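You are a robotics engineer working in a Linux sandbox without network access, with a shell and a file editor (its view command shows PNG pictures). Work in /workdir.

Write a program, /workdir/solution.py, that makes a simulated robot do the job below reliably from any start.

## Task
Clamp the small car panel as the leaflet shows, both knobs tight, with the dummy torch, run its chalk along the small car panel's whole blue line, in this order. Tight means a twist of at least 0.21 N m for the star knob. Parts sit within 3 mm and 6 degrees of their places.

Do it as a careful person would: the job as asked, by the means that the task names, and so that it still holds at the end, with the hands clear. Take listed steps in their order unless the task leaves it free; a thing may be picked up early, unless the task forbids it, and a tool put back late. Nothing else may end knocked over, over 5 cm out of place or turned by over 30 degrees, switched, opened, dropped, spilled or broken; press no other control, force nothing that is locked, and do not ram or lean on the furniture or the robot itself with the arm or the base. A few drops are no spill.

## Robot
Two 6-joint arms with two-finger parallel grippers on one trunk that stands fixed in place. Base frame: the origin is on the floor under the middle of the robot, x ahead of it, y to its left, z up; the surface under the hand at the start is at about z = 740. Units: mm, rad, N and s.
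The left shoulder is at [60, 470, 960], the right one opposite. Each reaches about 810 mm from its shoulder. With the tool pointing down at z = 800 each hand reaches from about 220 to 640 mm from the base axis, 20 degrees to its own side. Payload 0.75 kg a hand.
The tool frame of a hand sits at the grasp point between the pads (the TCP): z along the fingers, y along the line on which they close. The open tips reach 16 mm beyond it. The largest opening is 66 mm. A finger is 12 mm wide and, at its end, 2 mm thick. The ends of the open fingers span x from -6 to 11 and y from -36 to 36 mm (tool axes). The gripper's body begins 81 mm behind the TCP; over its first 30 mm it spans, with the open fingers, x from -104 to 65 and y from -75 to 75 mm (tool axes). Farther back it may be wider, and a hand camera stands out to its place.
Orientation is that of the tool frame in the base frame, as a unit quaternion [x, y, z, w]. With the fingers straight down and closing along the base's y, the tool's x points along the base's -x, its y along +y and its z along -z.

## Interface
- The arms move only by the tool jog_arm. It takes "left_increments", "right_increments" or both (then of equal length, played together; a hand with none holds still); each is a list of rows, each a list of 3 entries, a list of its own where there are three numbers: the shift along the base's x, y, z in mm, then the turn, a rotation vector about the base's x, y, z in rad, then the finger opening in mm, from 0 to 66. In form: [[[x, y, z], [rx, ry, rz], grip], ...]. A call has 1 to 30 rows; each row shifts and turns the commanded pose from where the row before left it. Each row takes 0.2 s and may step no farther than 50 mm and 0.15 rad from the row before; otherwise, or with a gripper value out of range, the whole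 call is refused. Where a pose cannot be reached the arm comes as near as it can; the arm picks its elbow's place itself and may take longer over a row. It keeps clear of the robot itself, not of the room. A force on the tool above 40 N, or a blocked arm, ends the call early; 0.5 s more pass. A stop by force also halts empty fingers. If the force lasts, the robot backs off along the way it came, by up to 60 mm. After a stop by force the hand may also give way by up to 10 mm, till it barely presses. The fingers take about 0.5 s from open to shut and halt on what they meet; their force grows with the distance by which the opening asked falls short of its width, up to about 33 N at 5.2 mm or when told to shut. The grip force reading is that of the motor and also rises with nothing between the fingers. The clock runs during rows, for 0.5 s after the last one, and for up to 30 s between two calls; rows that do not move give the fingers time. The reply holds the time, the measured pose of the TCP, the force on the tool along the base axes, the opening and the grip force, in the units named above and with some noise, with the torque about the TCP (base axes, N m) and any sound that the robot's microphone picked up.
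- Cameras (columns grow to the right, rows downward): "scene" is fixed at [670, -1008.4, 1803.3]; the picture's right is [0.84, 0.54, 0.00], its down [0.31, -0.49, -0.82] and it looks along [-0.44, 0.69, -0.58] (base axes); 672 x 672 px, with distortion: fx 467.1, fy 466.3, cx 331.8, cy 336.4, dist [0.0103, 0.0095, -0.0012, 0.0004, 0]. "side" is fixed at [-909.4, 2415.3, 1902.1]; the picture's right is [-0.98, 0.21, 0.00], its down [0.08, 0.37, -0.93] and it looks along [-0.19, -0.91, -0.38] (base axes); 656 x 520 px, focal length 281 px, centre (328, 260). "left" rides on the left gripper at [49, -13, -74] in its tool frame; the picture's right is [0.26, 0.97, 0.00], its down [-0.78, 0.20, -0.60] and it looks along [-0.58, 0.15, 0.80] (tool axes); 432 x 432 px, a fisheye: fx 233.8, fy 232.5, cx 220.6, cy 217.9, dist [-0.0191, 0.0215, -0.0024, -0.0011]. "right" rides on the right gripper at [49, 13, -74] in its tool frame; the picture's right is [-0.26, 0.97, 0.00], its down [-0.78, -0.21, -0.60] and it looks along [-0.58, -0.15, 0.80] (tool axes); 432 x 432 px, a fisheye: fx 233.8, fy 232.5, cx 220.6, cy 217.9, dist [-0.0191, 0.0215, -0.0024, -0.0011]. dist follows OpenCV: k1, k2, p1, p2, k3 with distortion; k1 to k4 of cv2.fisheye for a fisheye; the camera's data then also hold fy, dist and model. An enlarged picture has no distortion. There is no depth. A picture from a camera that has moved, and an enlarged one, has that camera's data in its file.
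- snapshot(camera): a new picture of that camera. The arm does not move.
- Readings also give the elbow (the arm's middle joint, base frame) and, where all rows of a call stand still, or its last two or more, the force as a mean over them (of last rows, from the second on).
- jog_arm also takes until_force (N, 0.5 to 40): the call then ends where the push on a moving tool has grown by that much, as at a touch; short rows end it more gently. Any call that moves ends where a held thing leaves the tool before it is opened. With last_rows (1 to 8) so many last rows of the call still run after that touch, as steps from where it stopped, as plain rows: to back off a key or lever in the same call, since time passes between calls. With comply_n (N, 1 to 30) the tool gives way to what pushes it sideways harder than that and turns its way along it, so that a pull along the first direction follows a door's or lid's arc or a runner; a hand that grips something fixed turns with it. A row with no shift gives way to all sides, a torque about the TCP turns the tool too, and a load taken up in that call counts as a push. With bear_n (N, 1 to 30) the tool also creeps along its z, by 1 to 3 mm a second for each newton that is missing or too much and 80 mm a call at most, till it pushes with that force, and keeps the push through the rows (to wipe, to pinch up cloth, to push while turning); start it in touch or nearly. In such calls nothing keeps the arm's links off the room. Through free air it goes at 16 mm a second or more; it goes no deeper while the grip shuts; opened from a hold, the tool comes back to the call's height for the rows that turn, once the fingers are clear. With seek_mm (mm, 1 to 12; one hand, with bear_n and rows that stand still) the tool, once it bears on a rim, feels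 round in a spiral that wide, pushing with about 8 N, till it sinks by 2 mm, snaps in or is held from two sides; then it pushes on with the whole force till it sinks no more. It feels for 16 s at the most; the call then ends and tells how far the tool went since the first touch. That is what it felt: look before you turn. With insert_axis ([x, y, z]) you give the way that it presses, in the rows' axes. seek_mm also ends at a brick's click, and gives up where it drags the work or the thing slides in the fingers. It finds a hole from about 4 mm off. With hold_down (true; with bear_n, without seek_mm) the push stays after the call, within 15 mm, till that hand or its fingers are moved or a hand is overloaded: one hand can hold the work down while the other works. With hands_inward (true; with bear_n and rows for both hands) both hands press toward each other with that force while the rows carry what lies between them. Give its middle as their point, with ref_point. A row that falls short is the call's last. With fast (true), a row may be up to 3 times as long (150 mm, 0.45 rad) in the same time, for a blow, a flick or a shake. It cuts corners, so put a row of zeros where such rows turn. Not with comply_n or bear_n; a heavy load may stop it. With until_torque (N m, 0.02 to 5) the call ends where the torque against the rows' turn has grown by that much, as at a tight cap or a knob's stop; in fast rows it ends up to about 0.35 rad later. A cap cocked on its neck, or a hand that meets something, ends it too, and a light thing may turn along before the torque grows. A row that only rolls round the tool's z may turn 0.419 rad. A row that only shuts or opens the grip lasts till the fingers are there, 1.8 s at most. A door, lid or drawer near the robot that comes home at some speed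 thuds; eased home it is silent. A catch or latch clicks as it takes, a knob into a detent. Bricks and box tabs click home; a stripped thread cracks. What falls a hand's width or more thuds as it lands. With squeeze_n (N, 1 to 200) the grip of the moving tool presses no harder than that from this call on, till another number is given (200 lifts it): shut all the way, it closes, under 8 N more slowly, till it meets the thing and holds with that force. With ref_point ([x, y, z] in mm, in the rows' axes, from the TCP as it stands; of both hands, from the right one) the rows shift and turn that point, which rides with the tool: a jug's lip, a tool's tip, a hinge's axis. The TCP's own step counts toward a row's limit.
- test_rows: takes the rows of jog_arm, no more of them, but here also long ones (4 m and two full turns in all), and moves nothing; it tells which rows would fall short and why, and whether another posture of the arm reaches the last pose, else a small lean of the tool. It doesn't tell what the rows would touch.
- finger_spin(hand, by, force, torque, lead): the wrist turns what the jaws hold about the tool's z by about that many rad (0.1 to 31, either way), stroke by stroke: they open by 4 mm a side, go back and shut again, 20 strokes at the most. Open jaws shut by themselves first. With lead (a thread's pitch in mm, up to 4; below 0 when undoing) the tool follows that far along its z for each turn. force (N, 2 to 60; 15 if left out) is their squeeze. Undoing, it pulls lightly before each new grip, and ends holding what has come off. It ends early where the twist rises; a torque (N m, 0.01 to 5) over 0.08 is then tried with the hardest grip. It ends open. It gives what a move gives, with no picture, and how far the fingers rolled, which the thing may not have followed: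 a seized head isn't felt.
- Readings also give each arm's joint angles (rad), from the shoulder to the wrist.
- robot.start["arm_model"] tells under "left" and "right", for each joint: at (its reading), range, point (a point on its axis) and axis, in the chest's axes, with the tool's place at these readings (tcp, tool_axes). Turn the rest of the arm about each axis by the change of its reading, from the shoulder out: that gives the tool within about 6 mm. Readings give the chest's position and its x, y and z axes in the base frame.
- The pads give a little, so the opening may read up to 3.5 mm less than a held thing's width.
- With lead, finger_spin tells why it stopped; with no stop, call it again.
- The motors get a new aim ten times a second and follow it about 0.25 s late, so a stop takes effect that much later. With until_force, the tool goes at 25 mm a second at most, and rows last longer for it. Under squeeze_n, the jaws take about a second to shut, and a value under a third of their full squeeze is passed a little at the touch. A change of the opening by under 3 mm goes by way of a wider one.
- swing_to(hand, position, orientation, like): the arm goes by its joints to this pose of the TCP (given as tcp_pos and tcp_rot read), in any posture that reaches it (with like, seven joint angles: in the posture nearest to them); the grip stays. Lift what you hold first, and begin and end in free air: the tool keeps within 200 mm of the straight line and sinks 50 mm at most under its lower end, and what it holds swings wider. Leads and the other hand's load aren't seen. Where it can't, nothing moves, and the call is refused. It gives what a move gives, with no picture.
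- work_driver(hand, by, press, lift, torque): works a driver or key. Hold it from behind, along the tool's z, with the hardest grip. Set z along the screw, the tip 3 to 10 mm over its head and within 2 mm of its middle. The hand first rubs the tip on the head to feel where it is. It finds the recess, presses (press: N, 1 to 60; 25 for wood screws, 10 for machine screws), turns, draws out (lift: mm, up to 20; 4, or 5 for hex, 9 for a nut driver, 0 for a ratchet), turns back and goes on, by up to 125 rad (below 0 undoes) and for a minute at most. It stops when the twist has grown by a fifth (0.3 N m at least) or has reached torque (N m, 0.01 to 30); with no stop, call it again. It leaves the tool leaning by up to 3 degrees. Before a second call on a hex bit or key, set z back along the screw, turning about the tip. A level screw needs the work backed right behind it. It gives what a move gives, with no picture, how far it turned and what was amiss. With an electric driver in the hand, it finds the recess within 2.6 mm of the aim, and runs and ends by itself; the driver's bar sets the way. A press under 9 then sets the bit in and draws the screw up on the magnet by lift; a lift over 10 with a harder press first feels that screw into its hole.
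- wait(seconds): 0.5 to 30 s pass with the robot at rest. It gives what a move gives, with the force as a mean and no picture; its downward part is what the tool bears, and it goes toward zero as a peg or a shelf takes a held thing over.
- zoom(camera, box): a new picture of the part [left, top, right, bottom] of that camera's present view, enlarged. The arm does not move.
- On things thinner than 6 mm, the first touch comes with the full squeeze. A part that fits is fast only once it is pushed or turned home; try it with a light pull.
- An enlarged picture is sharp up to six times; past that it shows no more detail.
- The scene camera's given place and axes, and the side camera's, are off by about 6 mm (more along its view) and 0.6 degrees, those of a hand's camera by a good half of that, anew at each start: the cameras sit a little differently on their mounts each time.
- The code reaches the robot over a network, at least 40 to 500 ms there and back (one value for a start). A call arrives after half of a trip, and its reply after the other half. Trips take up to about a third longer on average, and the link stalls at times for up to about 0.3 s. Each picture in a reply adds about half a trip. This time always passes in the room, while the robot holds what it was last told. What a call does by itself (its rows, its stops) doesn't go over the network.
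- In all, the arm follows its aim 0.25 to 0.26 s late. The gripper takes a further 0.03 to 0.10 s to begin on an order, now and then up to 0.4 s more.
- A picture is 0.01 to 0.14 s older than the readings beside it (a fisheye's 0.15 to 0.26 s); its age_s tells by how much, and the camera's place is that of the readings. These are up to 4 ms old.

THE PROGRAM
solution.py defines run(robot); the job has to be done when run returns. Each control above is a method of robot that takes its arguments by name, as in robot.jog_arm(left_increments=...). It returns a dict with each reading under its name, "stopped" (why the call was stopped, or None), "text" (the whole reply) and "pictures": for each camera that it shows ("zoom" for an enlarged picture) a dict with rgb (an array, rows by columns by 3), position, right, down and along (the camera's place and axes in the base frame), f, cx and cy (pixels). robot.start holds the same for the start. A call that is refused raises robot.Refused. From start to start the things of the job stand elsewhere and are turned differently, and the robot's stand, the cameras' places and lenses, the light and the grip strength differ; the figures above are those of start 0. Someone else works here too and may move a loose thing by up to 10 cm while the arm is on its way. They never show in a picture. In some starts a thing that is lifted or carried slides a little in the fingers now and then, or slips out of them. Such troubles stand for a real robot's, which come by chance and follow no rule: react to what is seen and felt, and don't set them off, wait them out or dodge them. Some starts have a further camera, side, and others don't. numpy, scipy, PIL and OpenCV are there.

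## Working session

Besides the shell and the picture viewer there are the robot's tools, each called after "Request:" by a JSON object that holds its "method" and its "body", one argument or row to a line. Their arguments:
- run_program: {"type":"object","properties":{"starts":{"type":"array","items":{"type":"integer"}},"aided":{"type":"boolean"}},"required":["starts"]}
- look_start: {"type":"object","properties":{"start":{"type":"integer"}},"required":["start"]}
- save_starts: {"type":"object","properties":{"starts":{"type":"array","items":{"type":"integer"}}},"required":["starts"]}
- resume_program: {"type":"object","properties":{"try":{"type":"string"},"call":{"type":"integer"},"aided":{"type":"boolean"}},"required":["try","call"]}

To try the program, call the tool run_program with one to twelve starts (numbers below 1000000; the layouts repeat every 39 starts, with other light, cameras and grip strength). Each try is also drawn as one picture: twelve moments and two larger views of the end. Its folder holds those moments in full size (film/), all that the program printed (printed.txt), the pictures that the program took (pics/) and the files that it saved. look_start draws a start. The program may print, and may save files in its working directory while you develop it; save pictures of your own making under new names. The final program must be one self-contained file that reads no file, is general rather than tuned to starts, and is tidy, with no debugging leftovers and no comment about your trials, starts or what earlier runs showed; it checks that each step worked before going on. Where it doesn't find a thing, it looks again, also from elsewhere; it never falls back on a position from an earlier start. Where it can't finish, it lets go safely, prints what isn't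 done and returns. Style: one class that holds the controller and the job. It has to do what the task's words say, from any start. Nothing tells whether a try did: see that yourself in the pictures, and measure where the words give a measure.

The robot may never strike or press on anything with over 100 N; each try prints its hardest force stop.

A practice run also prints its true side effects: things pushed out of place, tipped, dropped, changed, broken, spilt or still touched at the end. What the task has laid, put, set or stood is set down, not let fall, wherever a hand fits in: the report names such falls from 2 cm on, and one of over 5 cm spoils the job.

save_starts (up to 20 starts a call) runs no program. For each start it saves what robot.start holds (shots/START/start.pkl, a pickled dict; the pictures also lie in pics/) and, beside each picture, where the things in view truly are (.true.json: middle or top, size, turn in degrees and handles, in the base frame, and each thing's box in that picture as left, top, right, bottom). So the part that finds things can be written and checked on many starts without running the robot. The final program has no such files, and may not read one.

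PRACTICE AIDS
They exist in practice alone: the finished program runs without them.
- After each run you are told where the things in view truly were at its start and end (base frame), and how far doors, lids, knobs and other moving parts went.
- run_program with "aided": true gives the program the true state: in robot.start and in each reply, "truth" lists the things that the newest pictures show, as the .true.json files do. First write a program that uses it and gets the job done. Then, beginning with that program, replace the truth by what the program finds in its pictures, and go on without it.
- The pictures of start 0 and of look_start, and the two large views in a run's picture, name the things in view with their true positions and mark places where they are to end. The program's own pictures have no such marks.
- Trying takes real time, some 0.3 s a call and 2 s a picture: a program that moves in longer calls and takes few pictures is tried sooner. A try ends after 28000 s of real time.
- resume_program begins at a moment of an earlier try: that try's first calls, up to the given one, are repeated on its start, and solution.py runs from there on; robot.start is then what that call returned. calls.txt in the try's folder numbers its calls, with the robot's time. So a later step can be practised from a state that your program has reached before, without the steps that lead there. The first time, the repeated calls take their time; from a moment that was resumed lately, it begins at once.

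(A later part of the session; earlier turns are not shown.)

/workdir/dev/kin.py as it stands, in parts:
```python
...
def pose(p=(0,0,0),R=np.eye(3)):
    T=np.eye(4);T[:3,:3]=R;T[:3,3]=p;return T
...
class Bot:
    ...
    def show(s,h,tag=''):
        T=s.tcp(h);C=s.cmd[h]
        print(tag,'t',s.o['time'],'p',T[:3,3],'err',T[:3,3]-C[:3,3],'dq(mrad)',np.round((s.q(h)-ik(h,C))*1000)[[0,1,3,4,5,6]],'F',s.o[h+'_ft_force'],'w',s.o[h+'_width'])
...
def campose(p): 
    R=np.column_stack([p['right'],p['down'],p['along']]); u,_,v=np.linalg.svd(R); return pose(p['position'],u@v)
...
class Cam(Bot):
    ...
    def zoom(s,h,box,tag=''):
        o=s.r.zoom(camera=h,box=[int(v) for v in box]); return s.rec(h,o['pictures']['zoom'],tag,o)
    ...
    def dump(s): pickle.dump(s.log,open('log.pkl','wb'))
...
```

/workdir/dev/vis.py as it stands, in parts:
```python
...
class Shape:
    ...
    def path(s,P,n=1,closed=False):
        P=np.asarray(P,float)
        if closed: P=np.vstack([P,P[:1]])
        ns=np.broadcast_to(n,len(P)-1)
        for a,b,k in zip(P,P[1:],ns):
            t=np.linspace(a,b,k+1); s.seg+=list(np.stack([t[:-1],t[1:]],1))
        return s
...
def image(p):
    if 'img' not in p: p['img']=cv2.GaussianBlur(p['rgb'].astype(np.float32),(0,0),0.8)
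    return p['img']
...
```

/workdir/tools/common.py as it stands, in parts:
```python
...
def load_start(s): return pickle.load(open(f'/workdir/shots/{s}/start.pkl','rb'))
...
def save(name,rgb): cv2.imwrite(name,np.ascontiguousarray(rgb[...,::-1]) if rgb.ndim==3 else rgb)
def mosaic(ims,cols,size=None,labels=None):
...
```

```bash
cd /workdir; cat > tools/t1.py <<'E'
import sys; sys.path[:0]=['/workdir/dev','/workdir/tools']
from common import *; from models import *
np.set_printoptions(precision=4)
log,mount,am=pickle.load(open('runs/010_start0/log.pkl','rb'))
for h in SH:
    M=np.mean([inv(pose(r['tcp_pos'],Rot.from_quat(r['tcp_rot']).as_matrix()))@r['cam'] for r in log if r['h']==h and 'cam' in r],0); print(M[:3].tolist().__repr__()[:0],M[:3,3],np.degrees(Rot.from_matrix(M[:3,:3]).as_euler('ZYZ')))
    M=np.mean([inv(pose(d[h+'_tcp_pos'],Rot.from_quat(d[h+'_tcp_rot']).as_matrix()))@campose(d['pictures'][h]) for d in map(load_start,range(20))],0); print(M[:3,3],np.degrees(Rot.from_matrix(M[:3,:3]).as_euler('ZYZ')))
print(am['left']['point'],am['left']['tcp']); print({tuple(load_start(s)['chest position']) for s in range(20)})
for s in range(20):
    o={}
    for c in ['scene','left','right','side']:
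        try: t=json.load(open(f'/workdir/shots/{s}/pics/000_{c}.true.json'))['things']
        except: continue
        for x in t:
            if 'leaf' in x['name']: o=x
    print(s,o.get('centre'),o.get('yaw'),end='; ')
print(open('tools/fitparts.py').read())
L=pickle.load(open('runs/006_start0/log.pkl','rb')); print(len(L),sorted({str(p['tag']) for p in L}))
P=[p for p in L if 'panel' in str(p['tag']) and p.get('model')]
save('tmp/a.png',mosaic([p['rgb'] for p in P[:3]]+[p['rgb'] for p in L if 'torch' in str(p['tag'])][:3],3))
E
python3 tools/t1.py
```

```text
 [ 48.8592 -12.9111 -74.057 ] [165.1025  36.6993 -89.9717]
[ 48.579  -12.9185 -73.942 ] [165.1862  36.6412 -90.0494]
 [ 47.8079  12.8614 -73.4718] [-165.2019   36.7031  -90.068 ]
[ 48.6051  13.0173 -73.6705] [-165.1604   36.6746  -89.9763]
[[60.0, 470.0, -48.1], [60.0, 470.0, 0.0], [60.0, 470.0, 0.0], [145.2, 312.6, 248.0], [239.0, 139.3, 282.4], [285.8, 52.7, 299.6], [284.6, 54.7, 194.9]] [283.5, 56.6, 99.9]
{(0.1, 0.1, 960.1), (-0.0, 0.0, 960.2), (0.2, -0.1, 960.1), (-0.1, 0.0, 960.1), (0.1, -0.1, 959.9), (-0.0, 0.2, 960.0), (0.1, -0.0, 960.0), (0.1, 0.1, 959.9), (-0.1, 0.0, 959.9), (-0.1, 0.1, 959.9), (0.1, -0.0, 960.1), (-0.1, 0.3, 960.1), (0.0, -0.1, 960.1), (-0.0, 0.0, 960.1), (0.0, -0.0, 959.9), (-0.3, 0.1, 960.0), (0.0, 0.1, 960.1)}
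0 None None; 1 None None; 2 None None; 3 None None; 4 None None; 5 None None; 6 None None; 7 None None; 8 None None; 9 None None; 10 None None; 11 None None; 12 None None; 13 None None; 14 None None; 15 None None; 16 None None; 17 None None; 18 None None; 19 None None; import sys; sys.path[:0]=['tools','dev']
from common import *; from models import *
Z=pickle.load(open('runs/006_start0/log.pkl','rb'))
tr=truth(0)
def find(name,xy): return true_pose(min([t for t in tr if name in t['name']],key=lambda t:np.hypot(t['centre'][0]-xy[0],t['centre'][1]-xy[1])))
jobs={'rail':(rail,'rail',[((408,318),[18,19,20,21]),((408,318),[22,23,24,25])],'w h y0 y1 y2 y3 yh r0 r1 r2 r3'),
'strap':(strap,'strap',[((396,-266),[39,38]),((396,-266),[41,40])],'w h yn wn y0 y1 r0 r1'),
'collar':(collar,'collar',[((313,-321),[43,42]),((511,-417),[45,44])],'r c ci'),
'knob':(knob,'knob',[((519,-294),[47,46]),((519,-294),[49,48])],'a b z r rh'),
'pin':(pin,'pin',[((335,198),[15,14])],'zc rt'),
'torch':(torch,'torch',[((581,-318),[51,50])],'z0 z1 c'),
'panel':(panel,'car panel',[((556,322),[26,27,28,29]),((556,322),[30,31,32,33]),((556,322),[34,35]),((556,322),[36,37])],'W c X r dl dw A xl xe z0 z2 z4 k lw')}
ims=[]
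for k in sys.argv[1:]:
    f,name,gs,free=jobs[k]; G=[];par=defaults(f)
    for xy,I in gs:
        p=Z[I[0]]; T0=inv(campose(p))@find(name,xy); best=None
        for alt in ([{},{'A':-12}] if k=='panel' else [{},{'a':-1.1}] if k=='knob' else [{}]):
            T,q=lock(p,f(**alt),T0,R=24 if p.get('model') else 70,cov=spread(6,0.04,inv(T0)))
            if best is None or q>best[1]: best=(T,q,alt)
        T,q,alt=best; par.update(alt); print(k,'%.2f'%q,alt,untwist(inv(T0)@T))
        G.append([[Z[i] for i in I],T])
    for sig in (8,4,2,1.2): bundle(f,par,G,free.split(),sig=sig,iters=2)
    ims+=[draw(g[0][-1 if k in('rail',) else 0],[(f(**par),g[1])],1.1) for g in G]
save('tmp/a.png',mosaic(ims,4))

54 ['collar', 'dowel', 'fing', 'knob', 'panel', 'pin', 'rail', 'strap', 'stud', 'torch']
```

View /workdir/tmp/a.png

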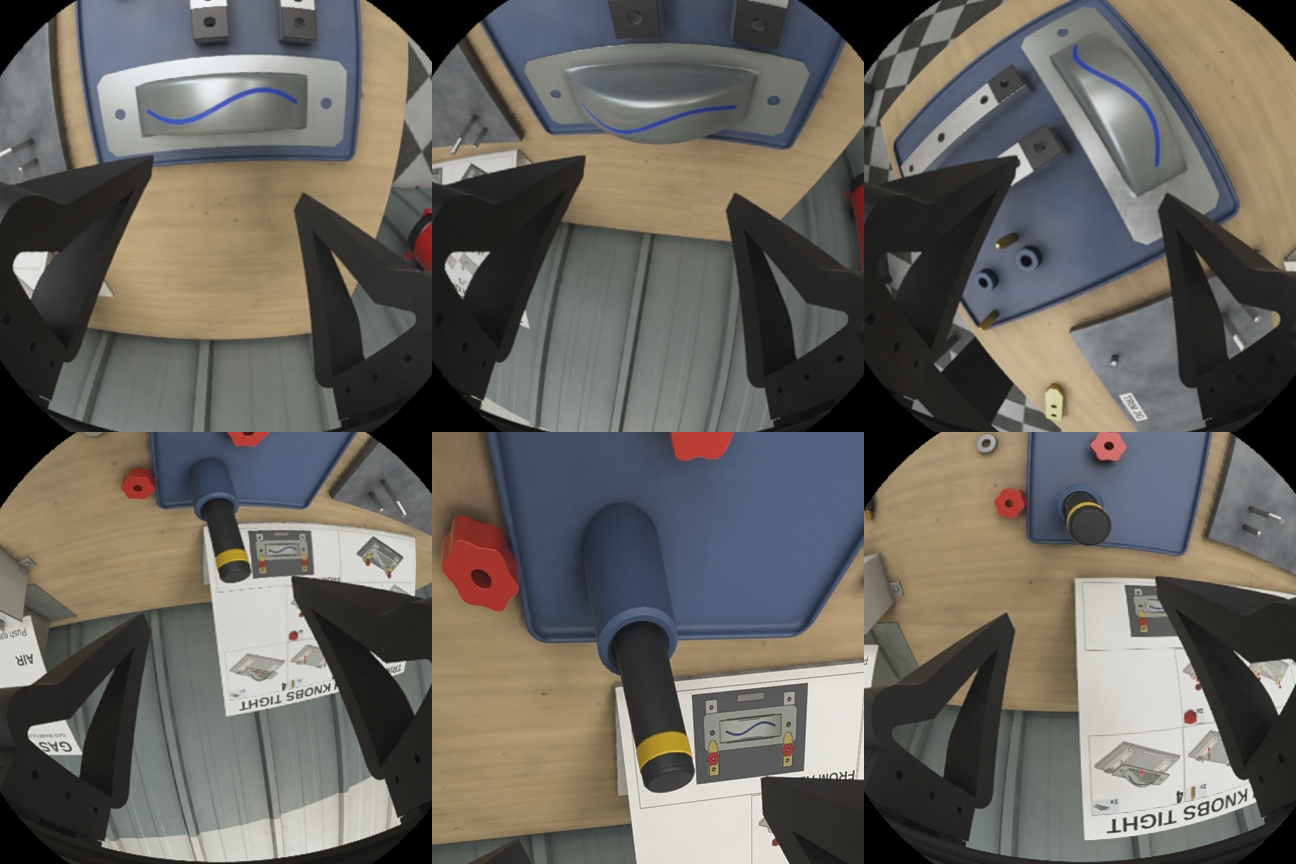

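```bash
mkdir -p /workdir/src; cd /workdir/src; cat > 1_geom.py <<'E'
"""Clamp the small car panel in the trim jig, then chalk its blue line.

Lengths are in mm and angles in rad. A pose is a 4 x 4 matrix; most helpers also take stacks of poses.
"""
from types import SimpleNamespace as Bag

import cv2
import numpy as np
from scipy.spatial import ConvexHull
from scipy.spatial.transform import Rotation

X, Y, Z = range(3)
norm = np.linalg.norm
inv = np.linalg.inv


# ---------------------------------------------------------------- poses

def shift(x=0.0, y=0.0, z=0.0):
    point = np.stack(np.broadcast_arrays(x, y, z), -1)
    pose = np.tile(np.eye(4), point.shape[:-1] + (1, 1))
    pose[..., :3, 3] = point
    return pose


def turn(axis, angle):
    pose = np.tile(np.eye(4), np.shape(angle) + (1, 1))
    i, j = (axis + 1) % 3, (axis + 2) % 3
    pose[..., i, i] = pose[..., j, j] = np.cos(angle)
    pose[..., j, i] = np.sin(angle)
    pose[..., i, j] = -np.sin(angle)
    return pose


def twist(six):
    """The pose of a shift and a rotation vector."""
    pose = shift(*six[:3])
    pose[:3, :3] = Rotation.from_rotvec(six[3:]).as_matrix()
    return pose


def untwist(pose):
    return np.r_[pose[:3, 3], Rotation.from_matrix(pose[:3, :3]).as_rotvec()]


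def gap(start, end):
    """The shift and the turn, in base axes, that lead from one pose to another."""
    return np.r_[end[:3, 3] - start[:3, 3], untwist(end @ inv(start))[3:]]


def nudged(pose, six):
    """The pose after a shift and a turn about its own origin, both in base axes."""
    return shift(*pose[:3, 3]) @ twist(six) @ shift(*-pose[:3, 3]) @ pose


def apply(pose, points):
    points = np.asarray(points, float)
    origin = pose[..., :3, 3] if points.ndim == 1 else pose[..., None, :3, 3]
    return points @ np.swapaxes(pose[..., :3, :3], -1, -2) + origin


def heading(pose):
    return np.arctan2(pose[..., 1, 0], pose[..., 0, 0])


def lean(pose):
    return np.arccos(np.clip(pose[..., 2, 2], -1, 1))


def spread(slide, swing, frame=np.eye(4)):
    """The covariance of a pose that may slide along and swing about the axes of a frame."""
    axes = frame[:3, :3]
    lever = np.block([[axes, np.cross(frame[:3, 3], axes.T).T], [np.zeros((3, 3)), axes]])
    return lever @ np.diag(np.r_[np.ones(3) * slide, np.ones(3) * swing] ** 2) @ lever.T


def grid(*axes):
    return [values.ravel() for values in np.meshgrid(*axes, indexing='ij')]


def around(count):
    return np.arange(count) * 2 * np.pi / count


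# ---------------------------------------------------------------- arms

UPPER_ARM, FOREARM, HAND = 305.85, 300.0, 199.7
PINCH = shift(3.4, 0, 14.5)  # where the fingertips meet, in the tool frame
OPEN = 66.0


def forward(arm, joints):
    """The tool pose for waist, shoulder, elbow, forearm roll, wrist pitch and wrist roll."""
    q = np.moveaxis(joints, -1, 0)
    return (shift(*arm.shoulder) @ turn(Z, q[0]) @ turn(Y, q[1]) @ shift(z=UPPER_ARM) @ turn(Y, q[2])
            @ shift(z=FOREARM) @ turn(Z, q[3]) @ turn(Y, q[4]) @ turn(Z, q[5]) @ shift(z=HAND))


def wrist(arm, tool):
    return apply(tool, [0, 0, -HAND]) - arm.shoulder


def inverse(arm, tool):
    """The joints for a tool pose; beyond its reach the arm points straight at it."""
    x, y, z = np.moveaxis(wrist(arm, tool), -1, 0)
    bend = np.arccos(np.clip((x * x + y * y + z * z - UPPER_ARM ** 2 - FOREARM ** 2) / (2 * UPPER_ARM * FOREARM), -1, 1))
    waist = np.arctan2(y, x)
    dip = np.arctan2(np.hypot(x, y), z) - np.arctan2(FOREARM * np.sin(bend), UPPER_ARM + FOREARM * np.cos(bend))
    rest = turn(Y, -dip - bend) @ turn(Z, -waist) @ tool
    return np.stack([waist, dip, bend, np.arctan2(rest[..., 1, 2], rest[..., 0, 2]), lean(rest),
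                     np.arctan2(rest[..., 2, 1], -rest[..., 2, 0])], -1)


def levers(joints):
    """How far the wrist stands out from the shoulder and from the elbow, in metres."""
    outer = FOREARM * np.sin(joints[..., 1] + joints[..., 2]) / 1000
    return UPPER_ARM * np.sin(joints[..., 1]) / 1000 + outer, outer


def joint_error(flaws, joints):
    """True minus read joints: six offsets, and the give of shoulder and elbow under their load."""
    error = flaws[..., :6] + 0 * joints
    error[..., 1:3] += flaws[..., 6:] * np.stack(levers(joints), -1)
    return error


def true_tool(arm, read, flaws):
    joints = inverse(arm, read)
    return forward(arm, joints + joint_error(flaws, joints))


def motor_joints(arm, tool):
    """The joint readings at which the tool truly has this pose."""
    joints = inverse(arm, tool)
    return joints - joint_error(arm.flaws, joints)


def lead(joints, sense):
    """How far each motor's aim must lie ahead of a joint that moves in this sense, for weight and friction."""
    inner, outer = levers(joints)
    weight = np.array([0, 0.045 * inner, 0.0105, 0, 0.003, 0])
    friction = np.array([0.004, 0.002 + 0.026 * inner, 0.002 + 0.028 * outer, 0, 0, 0])
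    return friction * sense - weight


def facing(arm, point, tilt, side=0.0, roll=0.0):
    """A tool pose at a point with the fingers down, tilted away from the shoulder."""
    waist = np.arctan2(point[1] - arm.shoulder[1], point[0] - arm.shoulder[0])
    return shift(*point) @ turn(Z, waist) @ turn(Y, np.pi - tilt) @ turn(X, side) @ turn(Z, roll)


def strain(arm, tool):
    """How awkward tool poses are for an arm; infinite where it cannot work."""
    q = np.abs(np.moveaxis(inverse(arm, tool), -1, 0))
    place = wrist(arm, tool)
    total = 0.0
    for value, easy, limit in ((norm(place, axis=-1), 550, 598), (-norm(place[..., :2], axis=-1), -230, -150),
                               (q[1], 1.3, 1.39), (q[3], 1.0, 2.2), (-q[4], -0.5, -0.2), (q[4], 1.5, 2.0),
                               (q[5], 2.3, 2.9)):
        excess = np.maximum(value - easy, 0) / (limit - easy)
        total = total + np.where(excess < 1, excess ** 2, np.inf)
    return total


def hand_balls(opening):
    """Balls (x, y, z, radius) in the tool frame that cover a hand, with a margin round its body."""
    balls = [(50, 0, -92, 30), (-60, 0, -114, 32), (-86, 0, -114, 31), (0, 0, -150, 50), (0, 0, -200, 55)]
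    balls += [(x, y, -102, 30) for x in (-12, 12) for y in (-55, -20, 20, 55)]
    for xs, y, z, radius in (((-1, 3.4, 8), 1, 15, 1.2), ((-3, 9), 3, 7, 3), ((-4, 9), 5.5, -3, 5),
                             ((-7, 10), 9, -17, 8), ((-8, 14), 14, -42, 14), ((-10, 16), 22, -65, 22)):
        balls += [(x, side * (opening / 2 + y), z, radius) for x in xs for side in (-1, 1)]
    return np.array(balls)


E
cat > 2_shapes.py <<'E'
# ---------------------------------------------------------------- shapes
# A shape has edges that show in a picture, cones whose outline shows, and convex solids that hide and block.

def circle(x, y, radius, count):
    return np.c_[x + radius * np.cos(around(count)), y + radius * np.sin(around(count))]


def box(x0, x1, y0, y1):
    return np.array([[x0, y0], [x1, y0], [x1, y1], [x0, y1]], float)


def level(outline, z):
    return np.c_[outline, np.full(len(outline), z)]


def edge(points, step=1.0):
    pieces = []
    for a, b in zip(points, points[1:]):
        marks = np.linspace(a, b, max(round(norm(np.subtract(a, b)) / step), 1) + 1)
        pieces += [('edge', piece) for piece in zip(marks, marks[1:])]
    return pieces


def rim(outline, z, step=1.0):
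    return edge(level(np.vstack([outline, outline[:1]]), z), step)


def ring(x, y, z, radius):
    count = int(12 + 4 * radius)
    return rim(circle(x, y, radius / np.cos(np.pi / count), count), z, 5)


def solid(*layers):
    return [('solid', np.vstack(layers))]


def cone(x, y, z0, z1, r0, r1):
    return [('cone', (x, y, z0, z1, r0, r1))] + solid(level(circle(x, y, r0, 14), z0), level(circle(x, y, r1, 14), z1))


def prism(outline, z0, z1, step=1.0):
    uprights = [piece for x, y in outline for piece in edge([(x, y, z0), (x, y, z1)], step)]
    return rim(outline, z0, step) + rim(outline, z1, step) + uprights + solid(level(outline, z0), level(outline, z1))


def shape(pieces):
    edges, cones, solids = ([data for kind, data in pieces if kind == wanted] for wanted in ('edge', 'cone', 'solid'))
    corners = np.vstack(solids)
    middle = (corners.min(0) + corners.max(0)) / 2
    return Bag(edges=np.reshape(edges, (-1, 2, 3)), cones=cones, corners=corners, middle=middle,
               radius=norm(corners - middle, axis=1).max(),
               solids=[np.unique(ConvexHull(points).equations.round(5), axis=0) for points in solids])


def finger_shape(opening):
    pieces = []
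    for side in (-1, 1):
        def placed(points):
            return (np.array(points) + [0, opening / 2, 0]) * [1, side, 1]
        tip = placed([[-12.3, 2.9, -15], [-1.6, 0, 16.1], [8.3, 0, 16.1], [8.3, 1.7, 16.1], [14.75, 14.9, -15],
                      [14.75, 2.9, -15], [-1.6, 1.7, 16.1], [-12.3, 14.9, -15]])
        waist = placed(level(box(-19, 21.5, 4.5, 23), -40))
        pieces += edge(tip[:5], 1.5) + solid(tip) + solid(tip[tip[:, 2] < 0], waist)
        pieces += solid(waist, placed(level(box(-23, 30, 5, 26), -48)), placed(level(box(-23, 29, 5, 26), -62)),
                        placed(level(box(-23, 23, 5, 26), -90)))
    return shape(pieces)


PLATE, RAIL_X, DOWEL_Y, PIN_Y, STUD_Y, POST_Y, STUD_TOP = 15.0, 102.0, -74.8, -15.0, 47.2, 73.2, 72.8


def jig_shape():
    pieces = prism(box(-149.5, 149.5, -104.6, 104.6), 0, PLATE, 3) + rim(box(-35.25, 35.25, -95.4, -78.7), PLATE, 2)
    for x in (-RAIL_X, RAIL_X):
        for y, top, taper, tip in ((DOWEL_Y, 27, 3, 1.8), (POST_Y, 48, 3, 1.8), (STUD_Y, STUD_TOP, 0.9, 3.05)):
            pieces += cone(x, y, PLATE, top - taper, 3.95, 3.95)
            pieces += ring(x, y, PLATE, 3.95) + ring(x, y, top - taper, 3.95) + ring(x, y, top, tip)
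        pieces += ring(x, STUD_Y, 53.3, 3.95)
    return shape(pieces)


def rail_shape():
    heel = box(-15, 15, 59.5, 89)
    return shape(prism(box(-15, 15, -89, 89), 0, 20, 2) + rim(heel, 22, 2) + solid(level(heel, 20), level(heel, 22))
                 + ring(0, -74, 20, 4.7) + ring(0, -14.3, 20, 5.6) + ring(0, 48, 20, 4.7) + ring(0, 74, 22, 4.7))


def pin_shape():
    return shape(cone(0, 0, 0, 28, 5, 5) + cone(0, 0, 28, 36, 5, 2) + ring(0, 0, 0, 5) + ring(0, 0, 28, 5)
                 + ring(0, 0, 36, 2))


def blue_line(count):
    """Points along the panel's blue line, and the dome's normal at each."""
    x = np.linspace(-66.2, 66.2, count)
    normals = np.c_[72.6 * x / 70 ** 2, 0 * x, 1 + 0 * x]
    return np.c_[x, 11 * np.sin(np.pi * x / 66.2), 52.4 - 36.3 * (x / 70) ** 2], normals / norm(normals, axis=1)[:, None]


def panel_shape():
    half = np.array([[-115, -45], [115, -45], [124, -36], [124, 36]])
    flange = np.vstack([half, -half])
    line, normals = blue_line(70)
    across = np.cross(np.gradient(line, axis=0), normals)
    across *= 2 / norm(across, axis=1)[:, None]
    x, y = grid(np.linspace(-82, 82, 11), [-27, 27])
    return shape(rim(flange, 2, 2) + rim(box(-82.15, 82.15, -28, 28), 2, 3) + edge(line + across, 9)
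                 + edge(line - across, 9) + ring(-RAIL_X, 0, 2, 5.9) + ring(RAIL_X, 0, 2, 5.9)
                 + solid(level(flange, 0), level(flange, 2)) + solid(np.c_[x, y, 50 - 48 * (x / 82) ** 2]))


def strap_shape():
    outline = np.array([[-4.9, -41.5], [4.9, -41.5], [12, -28.6], [12, 41.5], [-12, 41.5], [-12, -28.6]])
    return shape(prism(outline, 0, 12, 1.5) + ring(0, 1.6, 12, 4.7) + ring(0, 27.6, 12, 4.7))


def collar_shape():
    return shape(cone(0, 0, 0, 7.3, 11, 11) + ring(0, 0, 0, 11) + ring(0, 0, 7.3, 11) + ring(0, 0, 8, 10.3)
                 + ring(0, 0, 8, 5.2))


def knob_shape():
    star = circle(0, 0, 15.4 + 1.25 * np.cos(6 * around(96)), 96)
    pieces = rim(star, 10, 5) + rim(star, 23, 5) + ring(0, 0, 23, 4.45) + cone(0, 0, 0, 10, 7.7, 7.7) + ring(0, 0, 0, 7.7)
    for outline in [circle(0, 0, 14.1, 12)] + [star[np.r_[-4:5:2, 44:53:2] + 16 * lobe] for lobe in range(3)]:
        pieces += solid(level(outline, 10), level(outline, 23))
    return shape(pieces)


def torch_shape():
    return shape(cone(0, 0, 60, 128.5, 12.5, 12.5) + ring(0, 0, 128.5, 12.5) + ring(0, 0, 130, 11)
                 + ring(0, 0, 111.5, 12.5) + ring(0, 0, 121.4, 12.5)
                 + solid(level(circle(0, 0, 4, 8), 0), level(circle(0, 0, 12, 8), 60)))


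E
cat > 3_vision.py <<'E'
# ---------------------------------------------------------------- pictures

def project(picture, points):
    """The pixels of points given in the base frame."""
    x, y, z = np.moveaxis(apply(inv(picture.pose), points), -1, 0)
    if picture.fisheye is None:
        scale = 1 / np.maximum(z, 1e-3)
    else:
        radius = np.hypot(x, y) + 1e-9
        angle = np.arctan2(radius, z)
        scale = angle * np.polyval(picture.fisheye, angle ** 2) / radius
    return np.stack([x * scale, y * scale], -1) * picture.focal + picture.centre


def unproject(picture, pixels, z):
    """The points at a height that these pixels show."""
    flat = (np.asarray(pixels, float) - picture.centre) / picture.focal
    if picture.fisheye is not None:
        angle = radius = norm(flat, axis=-1, keepdims=True) + 1e-9
        for _ in range(5):
            angle = radius / np.polyval(picture.fisheye, angle ** 2)
        flat = flat * np.tan(angle) / radius
    rays = flat @ picture.pose[:3, :2].T + picture.pose[:3, 2]
    return picture.pose[:3, 3] + rays * (z - picture.pose[2, 3]) / np.minimum(rays[..., 2:], -1e-3)


def framed(picture, pixels):
    inside = ((pixels > 4) & (pixels < np.array(picture.image.shape[1::-1]) - 5)).all(-1)
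    if picture.fisheye is not None:
        inside &= norm((pixels - picture.centre) / picture.focal, axis=-1) < 0.99
    return inside


def sample(image, pixels, method=cv2.INTER_LINEAR):
    return cv2.remap(image, pixels.astype(np.float32), None, method, borderMode=cv2.BORDER_REPLICATE)


def hidden(eye, points, form, pose, margin):
    """Which points a shape hides from the eye."""
    eye, points = apply(inv(pose), eye), apply(inv(pose), points)
    result = np.zeros(len(points), bool)
    for planes in form.solids:
        rate = (points - eye) @ planes[:, :3].T
        cut = (margin - planes[:, :3] @ eye - planes[:, 3]) / np.where(np.abs(rate) < 1e-9, 1e-9, rate)
        result |= np.where(rate < 0, cut, 0).max(1, initial=0) < np.where(rate >= 0, cut, 1).min(1, initial=1)
    return result


def outline(form, eye):
    """A shape's edges, with the sides of its cones as they look from the eye."""
    pieces = [form.edges]
    for x, y, z0, z1, r0, r1 in form.cones:
        ratio = (r0 + (r1 - r0) * (eye[2] - z0) / (z1 - z0)) / (np.hypot(eye[0] - x, eye[1] - y) + 1e-9)
        for side in (-1, 1) if abs(ratio) < 1 else ():
            angle = np.arctan2(eye[1] - y, eye[0] - x) + side * np.arccos(ratio)
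            marks = apply(shift(x, y) @ turn(Z, angle), np.linspace([r0, 0, z0], [r1, 0, z1], int(z1 - z0) + 2))
            pieces.append(np.stack([marks[:-1], marks[1:]], 1))
    return np.concatenate(pieces)


def visible(picture, form, pose, screens=()):
    """The bits of a shape's edges that a picture should show; screens are (shape, pose) pairs that may hide them."""
    eye = picture.pose[:3, 3]
    pieces = outline(form, apply(inv(pose), eye))
    points = apply(pose, pieces.mean(1))
    keep = np.flatnonzero(framed(picture, project(picture, points)))
    keep = keep[~hidden(eye, points[keep], form, pose, -0.1)]
    for screen in [*picture.screens, *screens]:
        keep = keep[~hidden(eye, points[keep], *screen, 0.7)]
    ends = project(picture, apply(pose, pieces[keep]))
    along = ends[:, 1] - ends[:, 0]
    length = norm(along, axis=1) + 1e-9
    return Bag(pieces=pieces[keep], points=pieces[keep].mean(1), pixels=ends.mean(1), weight=np.minimum(length / 3, 1),
               normals=along[:, ::-1] * [-1, 1] / length[:, None])


def edge_peaks(picture, bits, reach):
    """Where the picture has edges along each bit's normal, and how plain they are (0 to 1)."""
    steps = np.arange(-reach - 2, reach + 3)
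    lines = bits.pixels[:, None] + steps[:, None] * bits.normals[:, None]
    along = bits.normals[:, None, ::-1] * [1, -1]
    values = sum(sample(picture.image, lines + side * along, cv2.INTER_CUBIC) for side in (-1, 0, 1)) / 3
    slope = norm(values[:, 2:] - values[:, :-2], axis=2) / 2
    before, here, after = slope[:, :-2], slope[:, 1:-1], slope[:, 2:]
    peak = (here >= before) & (here > after) & (here > 2)
    places = steps[2:-2] + peak * 0.5 * (before - after) / np.minimum(before - 2 * here + after, -1e-6)
    return places, peak * here ** 2 / (here ** 2 + 36)


def fit(pictures, form, guess, doubt, blurs, screens=(), start=None):
    """Move a shape till its edges lie on those in the pictures, forgiving first wide and then narrow misses (mm).

    Gives the pose, its covariance, the share of the edges that were found and how many that is.
    """
    pose = guess if start is None else start
    prior = inv(doubt)
    for blur in blurs:
        views = []
        for picture in pictures:
            bits = visible(picture, form, pose, screens)
            if len(bits.points):
                distance = np.median(norm(apply(pose, bits.points) - picture.pose[:3, 3], axis=1))
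                width = np.clip(blur * picture.focal[0] / distance, 1, 16)
                views.append((picture, bits, width, *edge_peaks(picture, bits, int(2.5 * width + 1))))
        for _ in range(3):
            stiffness, pull = prior.copy(), -prior @ untwist(inv(guess) @ pose)
            found = sought = 1e-9
            for picture, bits, width, places, plainness in views:
                probes = bits.points + np.vstack([np.zeros(3), 0.01 * np.eye(3)])[:, None]
                moved = ((project(picture, apply(pose, probes)) - bits.pixels) * bits.normals).sum(-1)
                slope = 100 * (moved[1:] - moved[0]).T
                slope = np.c_[slope, np.cross(bits.points, slope)]
                misses = places - moved[0][:, None]
                merits = plainness * np.exp(-0.5 * (misses / width) ** 2)
                best = np.arange(len(merits)), merits.argmax(1)
                weight = bits.weight * merits[best]
                stiffness += slope.T @ (slope * weight[:, None]) / (0.7 * width) ** 2
                pull += slope.T @ (weight * misses[best]) / (0.7 * width) ** 2
                found += weight.sum()
                sought += bits.weight.sum()
            pose = pose @ twist(np.linalg.solve(stiffness, pull))
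    return Bag(pose=pose, doubt=inv(stiffness), score=found / (sought + 2), found=found)


def grain(picture):
    """For each pixel, the direction of its edge (as a doubled angle), scaled by how plain the edge is."""
    if picture.grain is None:
        smooth = cv2.GaussianBlur(picture.image, (0, 0), 0.8)
        gx, gy = cv2.Sobel(smooth, -1, 1, 0) / 8, cv2.Sobel(smooth, -1, 0, 1) / 8
        xx, xy, yy = (gx * gx).sum(2), (gx * gy).sum(2), (gy * gy).sum(2)
        picture.grain = np.dstack([xx - yy, 2 * xy]) / (xx + yy + 25)[..., None]
    return picture.grain


def rate(picture, form, pose, moves, screens=()):
    """How well a shape matches a picture after each of many small moves in its own frame."""
    bits = visible(picture, form, pose, screens)
    if len(bits.points) < 8:
        return np.zeros(len(moves))
    some = slice(None, None, len(bits.points) // 120 + 1)
    first, second = (project(picture, apply(pose @ moves, bits.pieces[some, end])) for end in (0, 1))
    dx, dy = np.moveaxis(second - first, -1, 0)
    seen = sample(grain(picture), (first + second) / 2)
    match = (seen[..., 0] * (dy * dy - dx * dx) - seen[..., 1] * 2 * dx * dy) / (dx * dx + dy * dy + 1e-9)
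    return match @ bits.weight[some] / (bits.weight[some].sum() + 1)


def distance_to(form, pose, points):
    """How far points lie outside a shape, at least."""
    points = apply(inv(pose), points)
    result = norm(points - form.middle, axis=-1) - form.radius
    near = result < 70
    result[near] = np.min([(points[near] @ planes[:, :3].T + planes[:, 3]).max(1) for planes in form.solids], 0)
    return result


E
cat > 5_motion.py <<'E'
class Job:
    """Drives the robot through the job. A step that cannot be done raises RuntimeError."""

    def __init__(self, robot):
        self.robot = robot
        self.readings = dict(robot.start)
        self.arms = [self.new_arm('left', 1), self.new_arm('right', -1)]
        self.table = 740.0
        self.things = []

    def new_arm(self, name, side):
        start = self.robot.start
        camera = start['pictures'][name]
        mount = shift(*camera['position'])
        mount[:3, :3] = Rotation.from_matrix(np.column_stack([camera[k] for k in ('right', 'down', 'along')])).as_matrix()
        arm = Bag(name=name, side=side, shoulder=np.add(start['chest position'], start['arm_model'][name]['point'][1]),
                  flaws=np.zeros(8), sense=np.zeros(6), grip=OPEN, held=None, in_hand=None, parked=False)
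        arm.command = self.read_tool(arm)
        arm.mount = inv(arm.command) @ mount
        return arm

    # ------------------------------------------------------------ readings

    def reading(self, arm, name):
        return np.array(self.readings[f'{arm.name}_{name}'])

    def read_tool(self, arm):
        pose = shift(*self.reading(arm, 'tcp_pos'))
        pose[:3, :3] = Rotation.from_quat(self.reading(arm, 'tcp_rot')).as_matrix()
        return pose

    def tool(self, arm):
        return true_tool(arm, self.read_tool(arm), arm.flaws)

    def picture(self, arm, box=None):
        """A picture from a hand's camera, or an enlarged part of it."""
        if box is None:
            data = self.robot.snapshot(camera=arm.name)['pictures'][arm.name]
        else:
            data = self.robot.zoom(camera=arm.name, box=[int(value) for value in box])['pictures']['zoom']
        picture = Bag(image=cv2.GaussianBlur(np.float32(data['rgb']), (0, 0), 0.8), grain=None, arm=arm,
                      focal=np.array([data['f'], data.get('fy', data['f'])]),
                      centre=np.array([data['cx'], data['cy']]) - 0.5,
                      fisheye=[*data['dist'][::-1], 1] if data.get('model') == 'fisheye' else None,
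                      read=self.read_tool(arm), opening=float(self.reading(arm, 'width')))
        return self.register(picture)

    @staticmethod
    def register(picture):
        """Work out where a picture was taken from, by what is known of its arm."""
        tool = true_tool(picture.arm, picture.read, picture.arm.flaws)
        picture.pose = tool @ picture.arm.mount
        picture.screens = [(finger_shape(picture.opening), tool)]
        return picture

    def close_up(self, wide, point, radius):
        """An enlarged picture of what lies within a radius of a point."""
        size = np.array(wide.image.shape[1::-1])
        half = np.clip(radius * wide.focal[0] / norm(point - wide.pose[:3, 3]), 36, 120)
        middle = np.clip(project(wide, point), half, size - half)
        return self.picture(wide.arm, [*(middle - half), *(middle + half)])

    # ------------------------------------------------------------ moving

    def send(self, arm, commands, rests=0, **options):
        """Jog through commanded poses. Gives the reason if the robot stopped early."""
        rows, last = [], arm.command
        for command in commands:
            step = gap(last, command)
            count = int(max(norm(step[:3]) / 48, norm(step[3:]) / 0.145)) + 1
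            rows += [step / count] * count
            last = command
        rows += [np.zeros(6)] * rests
        for first in range(0, len(rows), 30):
            batch = np.round(rows[first:first + 30], 6)
            options[f'{arm.name}_increments'] = [[row[:3], row[3:], float(arm.grip)] for row in batch.tolist()]
            self.readings.update(self.robot.jog_arm(**options))
            if self.readings['stopped']:
                arm.command = self.read_tool(arm)
                return self.readings['stopped']
            for row in batch:
                arm.command = nudged(arm.command, row)
        return None

    def follow(self, arm, route, pace=35.0, rests=0, trim=np.zeros(6)):
        """Go through joint readings, at so many mm a row, aiming ahead by what the joints will trail."""
        here = inverse(arm, self.read_tool(arm))
        commands = []
        for goal in route:
            change = goal - here
            marks = forward(arm, np.linspace(here, goal, 4))
            steps = np.array([gap(a, b) for a, b in zip(marks, marks[1:])])
            count = int(max(norm(steps[:, :3], axis=1).sum(), 280 * norm(steps[:, 3:], axis=1).sum()) / pace) + 1
            for joints in np.linspace(here, goal, count + 1)[1:]:
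                arm.sense = np.clip(arm.sense + change / count / 0.003, -1, 1)
                commands.append(nudged(forward(arm, joints + lead(joints, arm.sense)), trim))
            here = goal
        return self.send(arm, commands, rests)

    def set_grip(self, arm, opening):
        arm.grip = opening
        self.send(arm, [], rests=2)

    def rest_pose(self, arm):
        return facing(arm, arm.shoulder + [230, 0, 70], 0)

    def swing(self, arm, pose):
        """Go to a pose by the robot's own planner, after which the commanded pose is known exactly."""
        self.readings.update(self.robot.swing_to(hand=arm.name, position=pose[:3, 3].tolist(),
                                                 orientation=Rotation.from_matrix(pose[:3, :3]).as_quat().tolist()))
        arm.command = self.read_tool(arm) if self.readings['stopped'] else pose

E
cd /workdir; cat > build.sh <<'E'
cd /workdir; cat src/[0-9]*.py > dev/job.py
E
sh build.sh
cat > solution.py <<'E'
import sys,os,pickle; sys.path.insert(0,'/workdir/dev')
from job import *
def run(robot):
    sys.stdout=open('log.txt','w',buffering=1); np.set_printoptions(precision=1,suppress=True)
    truth={}; last={}
    def note(o):
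        for t in o.get('truth') or []: truth[(t['name'],tuple(t['centre']))]=t
        if o.get('pictures'): last['rgb']=list(o['pictures'].values())[0]['rgb']
        return o
    class R:
        start=note(robot.start)
        def __getattr__(s,n): return lambda **k: note(getattr(robot,n)(**k))
    j=Job(R()); log=[]
    def pic(arm,tag,box=None):
        p=j.picture(arm,box); p.tag=tag; p.rgb=last['rgb']; p.image=None; p.screens=None; log.append(p)
    def go(arm,T):
        s=j.follow(arm,[motor_joints(arm,T)],rests=2); print(arm.name,T[:3,3],strain(arm,T),gap(T,j.tool(arm))*[1,1,1,1e3,1e3,1e3],s)
    for arm in j.arms: j.swing(arm,j.rest_pose(arm))
    for arm in j.arms:
        for x,y,tilt in ((340,480,0),(620,500,.45),(600,240,.5),(340,240,.1),(340,0,.2),(530,0,.5)):
            go(arm,facing(arm,[x,y*arm.side,740],tilt)@shift(z=-225/np.cos(tilt))); pic(arm,'survey')
            if (x,y)==(340,240):
                for g in (24,45,66): j.set_grip(arm,g); pic(arm,'fing',[125,110,315,300])
        J=[t for t in truth.values() if t['name']=='trim jig'][0]['centre']
        for tilt,side,roll in ((.45,-.3,-2.2),(.6,.35,-1.1),(.75,0,0),(.6,-.35,1.1),(.45,.3,2.2)):
            while True:
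                T=facing(arm,[J[0],J[1],755],tilt,side,roll); T=T@shift(z=190/T[2,2])
                if strain(arm,T)<.5 or tilt>1: break
                tilt+=.05
            go(arm,T); pic(arm,'jig')
        go(arm,j.rest_pose(arm))
    pickle.dump((log,j.arms,list(truth.values())),open('log.pkl','wb'))
E
```

```text
(no output)
```

Request:
{"method": "run_program", "body": {
  "starts": [39],
  "aided": true
}}

```text
start 39: the program ran to its end; ended at 131 s after 64 calls; force stops 0; side effects: none; picture: runs/014_start39/film.png
truly, at the start (base frame, mm): trim jig middle [505.0, -5.0, 777.0], turned -94.0 degrees; jig rail middle [409.0, 392.0, 756.0], turned -90.0 degrees; locating pin middle [411.0, 262.0, 763.0], turned 70.0 degrees; jig rail middle [408.0, 317.0, 756.0], turned -90.0 degrees; locating pin middle [335.0, 198.0, 763.0], turned -71.0 degrees; small car panel middle [556.0, 322.0, 771.0], turned -90.0 degrees; jig strap middle [396.0, -266.0, 751.0], turned 17.0 degrees; jig strap middle [315.0, 37.0, 746.0], turned 146.0 degrees; thrust collar middle [313.0, -321.0, 744.0], turned 66.0 degrees; thrust collar middle [511.0, -417.0, 744.0], turned -10.0 degrees; star knob middle [519.0, -295.0, 756.0], turned -26.0 degrees; star knob middle [581.0, -388.0, 752.0], turned 77.0 degrees; dummy torch middle [581.0, -318.0, 810.0], turned -90.0 degrees; blue clamp tray middle [497.0, -278.0, 772.0], turned -90.0 degrees; blue panel tray middle [456.0, 322.0, 749.0], turned -90.0 degrees; black hose middle [408.0, -645.0, 744.0]
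truly, at the end (base frame, mm): trim jig middle [505.0, -5.0, 777.0], turned -94.0 degrees; jig rail middle [409.0, 392.0, 756.0], turned -90.0 degrees; jig rail middle [408.0, 317.0, 756.0], turned -90.0 degrees; small car panel middle [556.0, 322.0, 771.0], turned -90.0 degrees; jig strap middle [396.0, -266.0, 751.0], turned 17.0 degrees; jig strap middle [315.0, 37.0, 746.0], turned 146.0 degrees; thrust collar middle [313.0, -321.0, 744.0], turned 66.0 degrees; thrust collar middle [511.0, -417.0, 744.0], turned -10.0 degrees; star knob middle [519.0, -295.0, 756.0], turned -26.0 degrees; star knob middle [581.0, -388.0, 752.0], turned 77.0 degrees; dummy torch middle [581.0, -318.0, 810.0], turned -90.0 degrees; black hose middle [408.0, -645.0, 744.0]; blue panel tray middle [456.0, 322.0, 749.0], turned -90.0 degrees; black plug middle [543.0, -595.0, 749.0], turned -90.0 degrees; blue clamp tray middle [497.0, -278.0, 772.0], turned -90.0 degrees; black plug middle [543.0, -695.0, 749.0], turned -90.0 degrees
```

```bash
cd /workdir; cat runs/014*/log.txt; cat > tools/t1.py <<'E'
import sys; sys.path[:0]=['/workdir/dev','/workdir/tools']
from common import *
L,arms,tr=pickle.load(open(sys.argv[1]+'/log.pkl','rb'))
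save('tmp/a.png',mosaic([p.rgb for p in L if p.tag!='fing'],6,256))
print([(t['name'],t['centre'],t.get('yaw')) for t in tr if 'leaf' in t['name']])
E
python3 tools/t1.py runs/014_start39
```

```text
left [340. 480. 965.] 0.0 [-1.   1.4  0.7  2.  -2.   0.3] None
left [511.5 494.2 965. ] 0.0 [ 0.4 -0.4  1.5  0.9  2.3 -4.1] None
left [486.9 288.2 965. ] 0.0 [-0.1 -1.8 -2.9  0.1  2.6 -2.9] None
left [322.6 254.3 965. ] 0.0 [-2.2 -0.5  0.  -2.7 -1.1 -2.8] None
left [316.7  39.2 965. ] 0.0 [-2.  -0.3  0.8 -1.7 -4.1  1.2] None
left [443.1  86.9 965. ] 0.0 [ 2.1  1.9 -2.3  3.7  0.1  0.9] None
left [394.6  17.4 945. ] 0.4825628943560065 [-0.4 -0.3  0.9 -4.7  0.3 -3.5] None
left [477.5 147.3 945. ] 0.0 [-0.5  2.6  0.5  8.2 -1.9  4.6] None
left [302.7 210.9 945. ] inf [  2.2   2.7  -0.  -10.3  22.3  48.2] None
left [354.8  32.4 945. ] 0.0 [  0.6  -1.    1.3 -12.   -3.5   3.8] None
left [489.9 106.6 945. ] 0.4825628943560065 [ 1.2  0.4  0.  -0.3 -4.2  4.8] None
left [ 290.   470.  1029.8] 0.0 [-0.   0.2  1.1 -2.  -8.  -8. ] None
right [ 340. -480.  965.] 0.0 [-2.1  0.7 -0.6 -2.  -2.  -0.3] None
right [ 511.5 -494.2  965. ] 0.0 [ 0.4  0.9 -1.2 -1.5  4.2 -2.2] None
right [ 486.9 -288.2  965. ] 0.0 [ 1.3  1.6  0.2  1.1 -3.6  3. ] None
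right [ 322.6 -254.3  965. ] 0.0 [-0.1  0.4  1.6  7.3 -7.9  2.7] None
right [316.7 -39.2 965. ] 0.0 [-1.8  1.2 -0.8  1.1 -0.1  5.3] None
right [443.1 -86.9 965. ] 0.0 [ 2.2 -2.  -0.8 -1.7 -3.3 -3.1] None
right [ 430.7 -204.7  945. ] 0.4307400593490133 [ 1.  -0.8  0.5 -4.3 -8.8  2.2] None
right [354.4 -40.8 945. ] 0.0 [-1.   0.7 -0.2 12.1  5.5 -4.7] None
right [ 300.4 -218.8  945. ] inf [ -2.4  -0.6   0.5 -10.5  -4.7  -1. ] None
right [ 475.8 -157.   945. ] 0.0 [ 0.2  0.4 -0.9 -3.1 -2.1 -6.8] None
right [308.8 -88.  945. ] 0.4307400593490134 [-0.9  1.  -1.3  9.2  7.5 -6.7] None
right [ 290.  -470.  1029.8] 0.0 [ -0.4  -0.5   0.5   2.  -10.    2. ] None
[('jig leaflet', [758.0, -101.0, 873.0], -86.0)]
```

View /workdir/tmp/a.png

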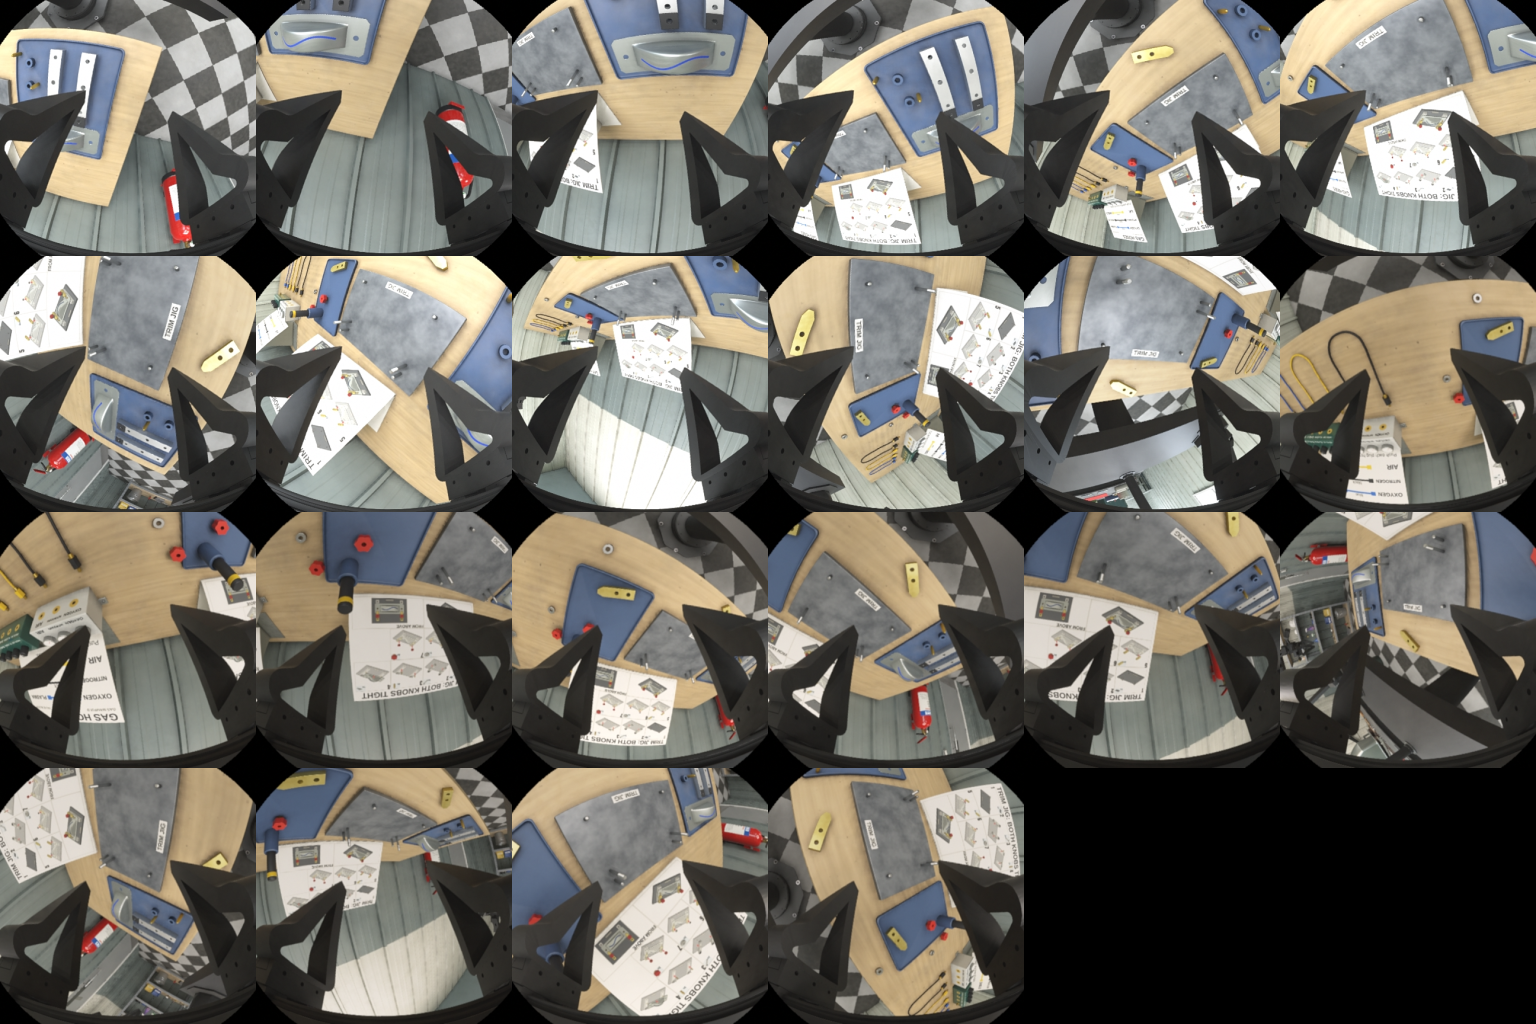

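```bash
cd /workdir; sed -i 's/(620,500,.45),(600,240,.5)/(580,500,.3),(580,240,.3)/; s/(530,0,.5)/(500,30,.35)/; s/(.75,0,0)/(.45,0,0)/; s/strain(arm,T)<.5 or tilt>1/norm(wrist(arm,T))<580/' solution.py
```

```text
(no output)
```

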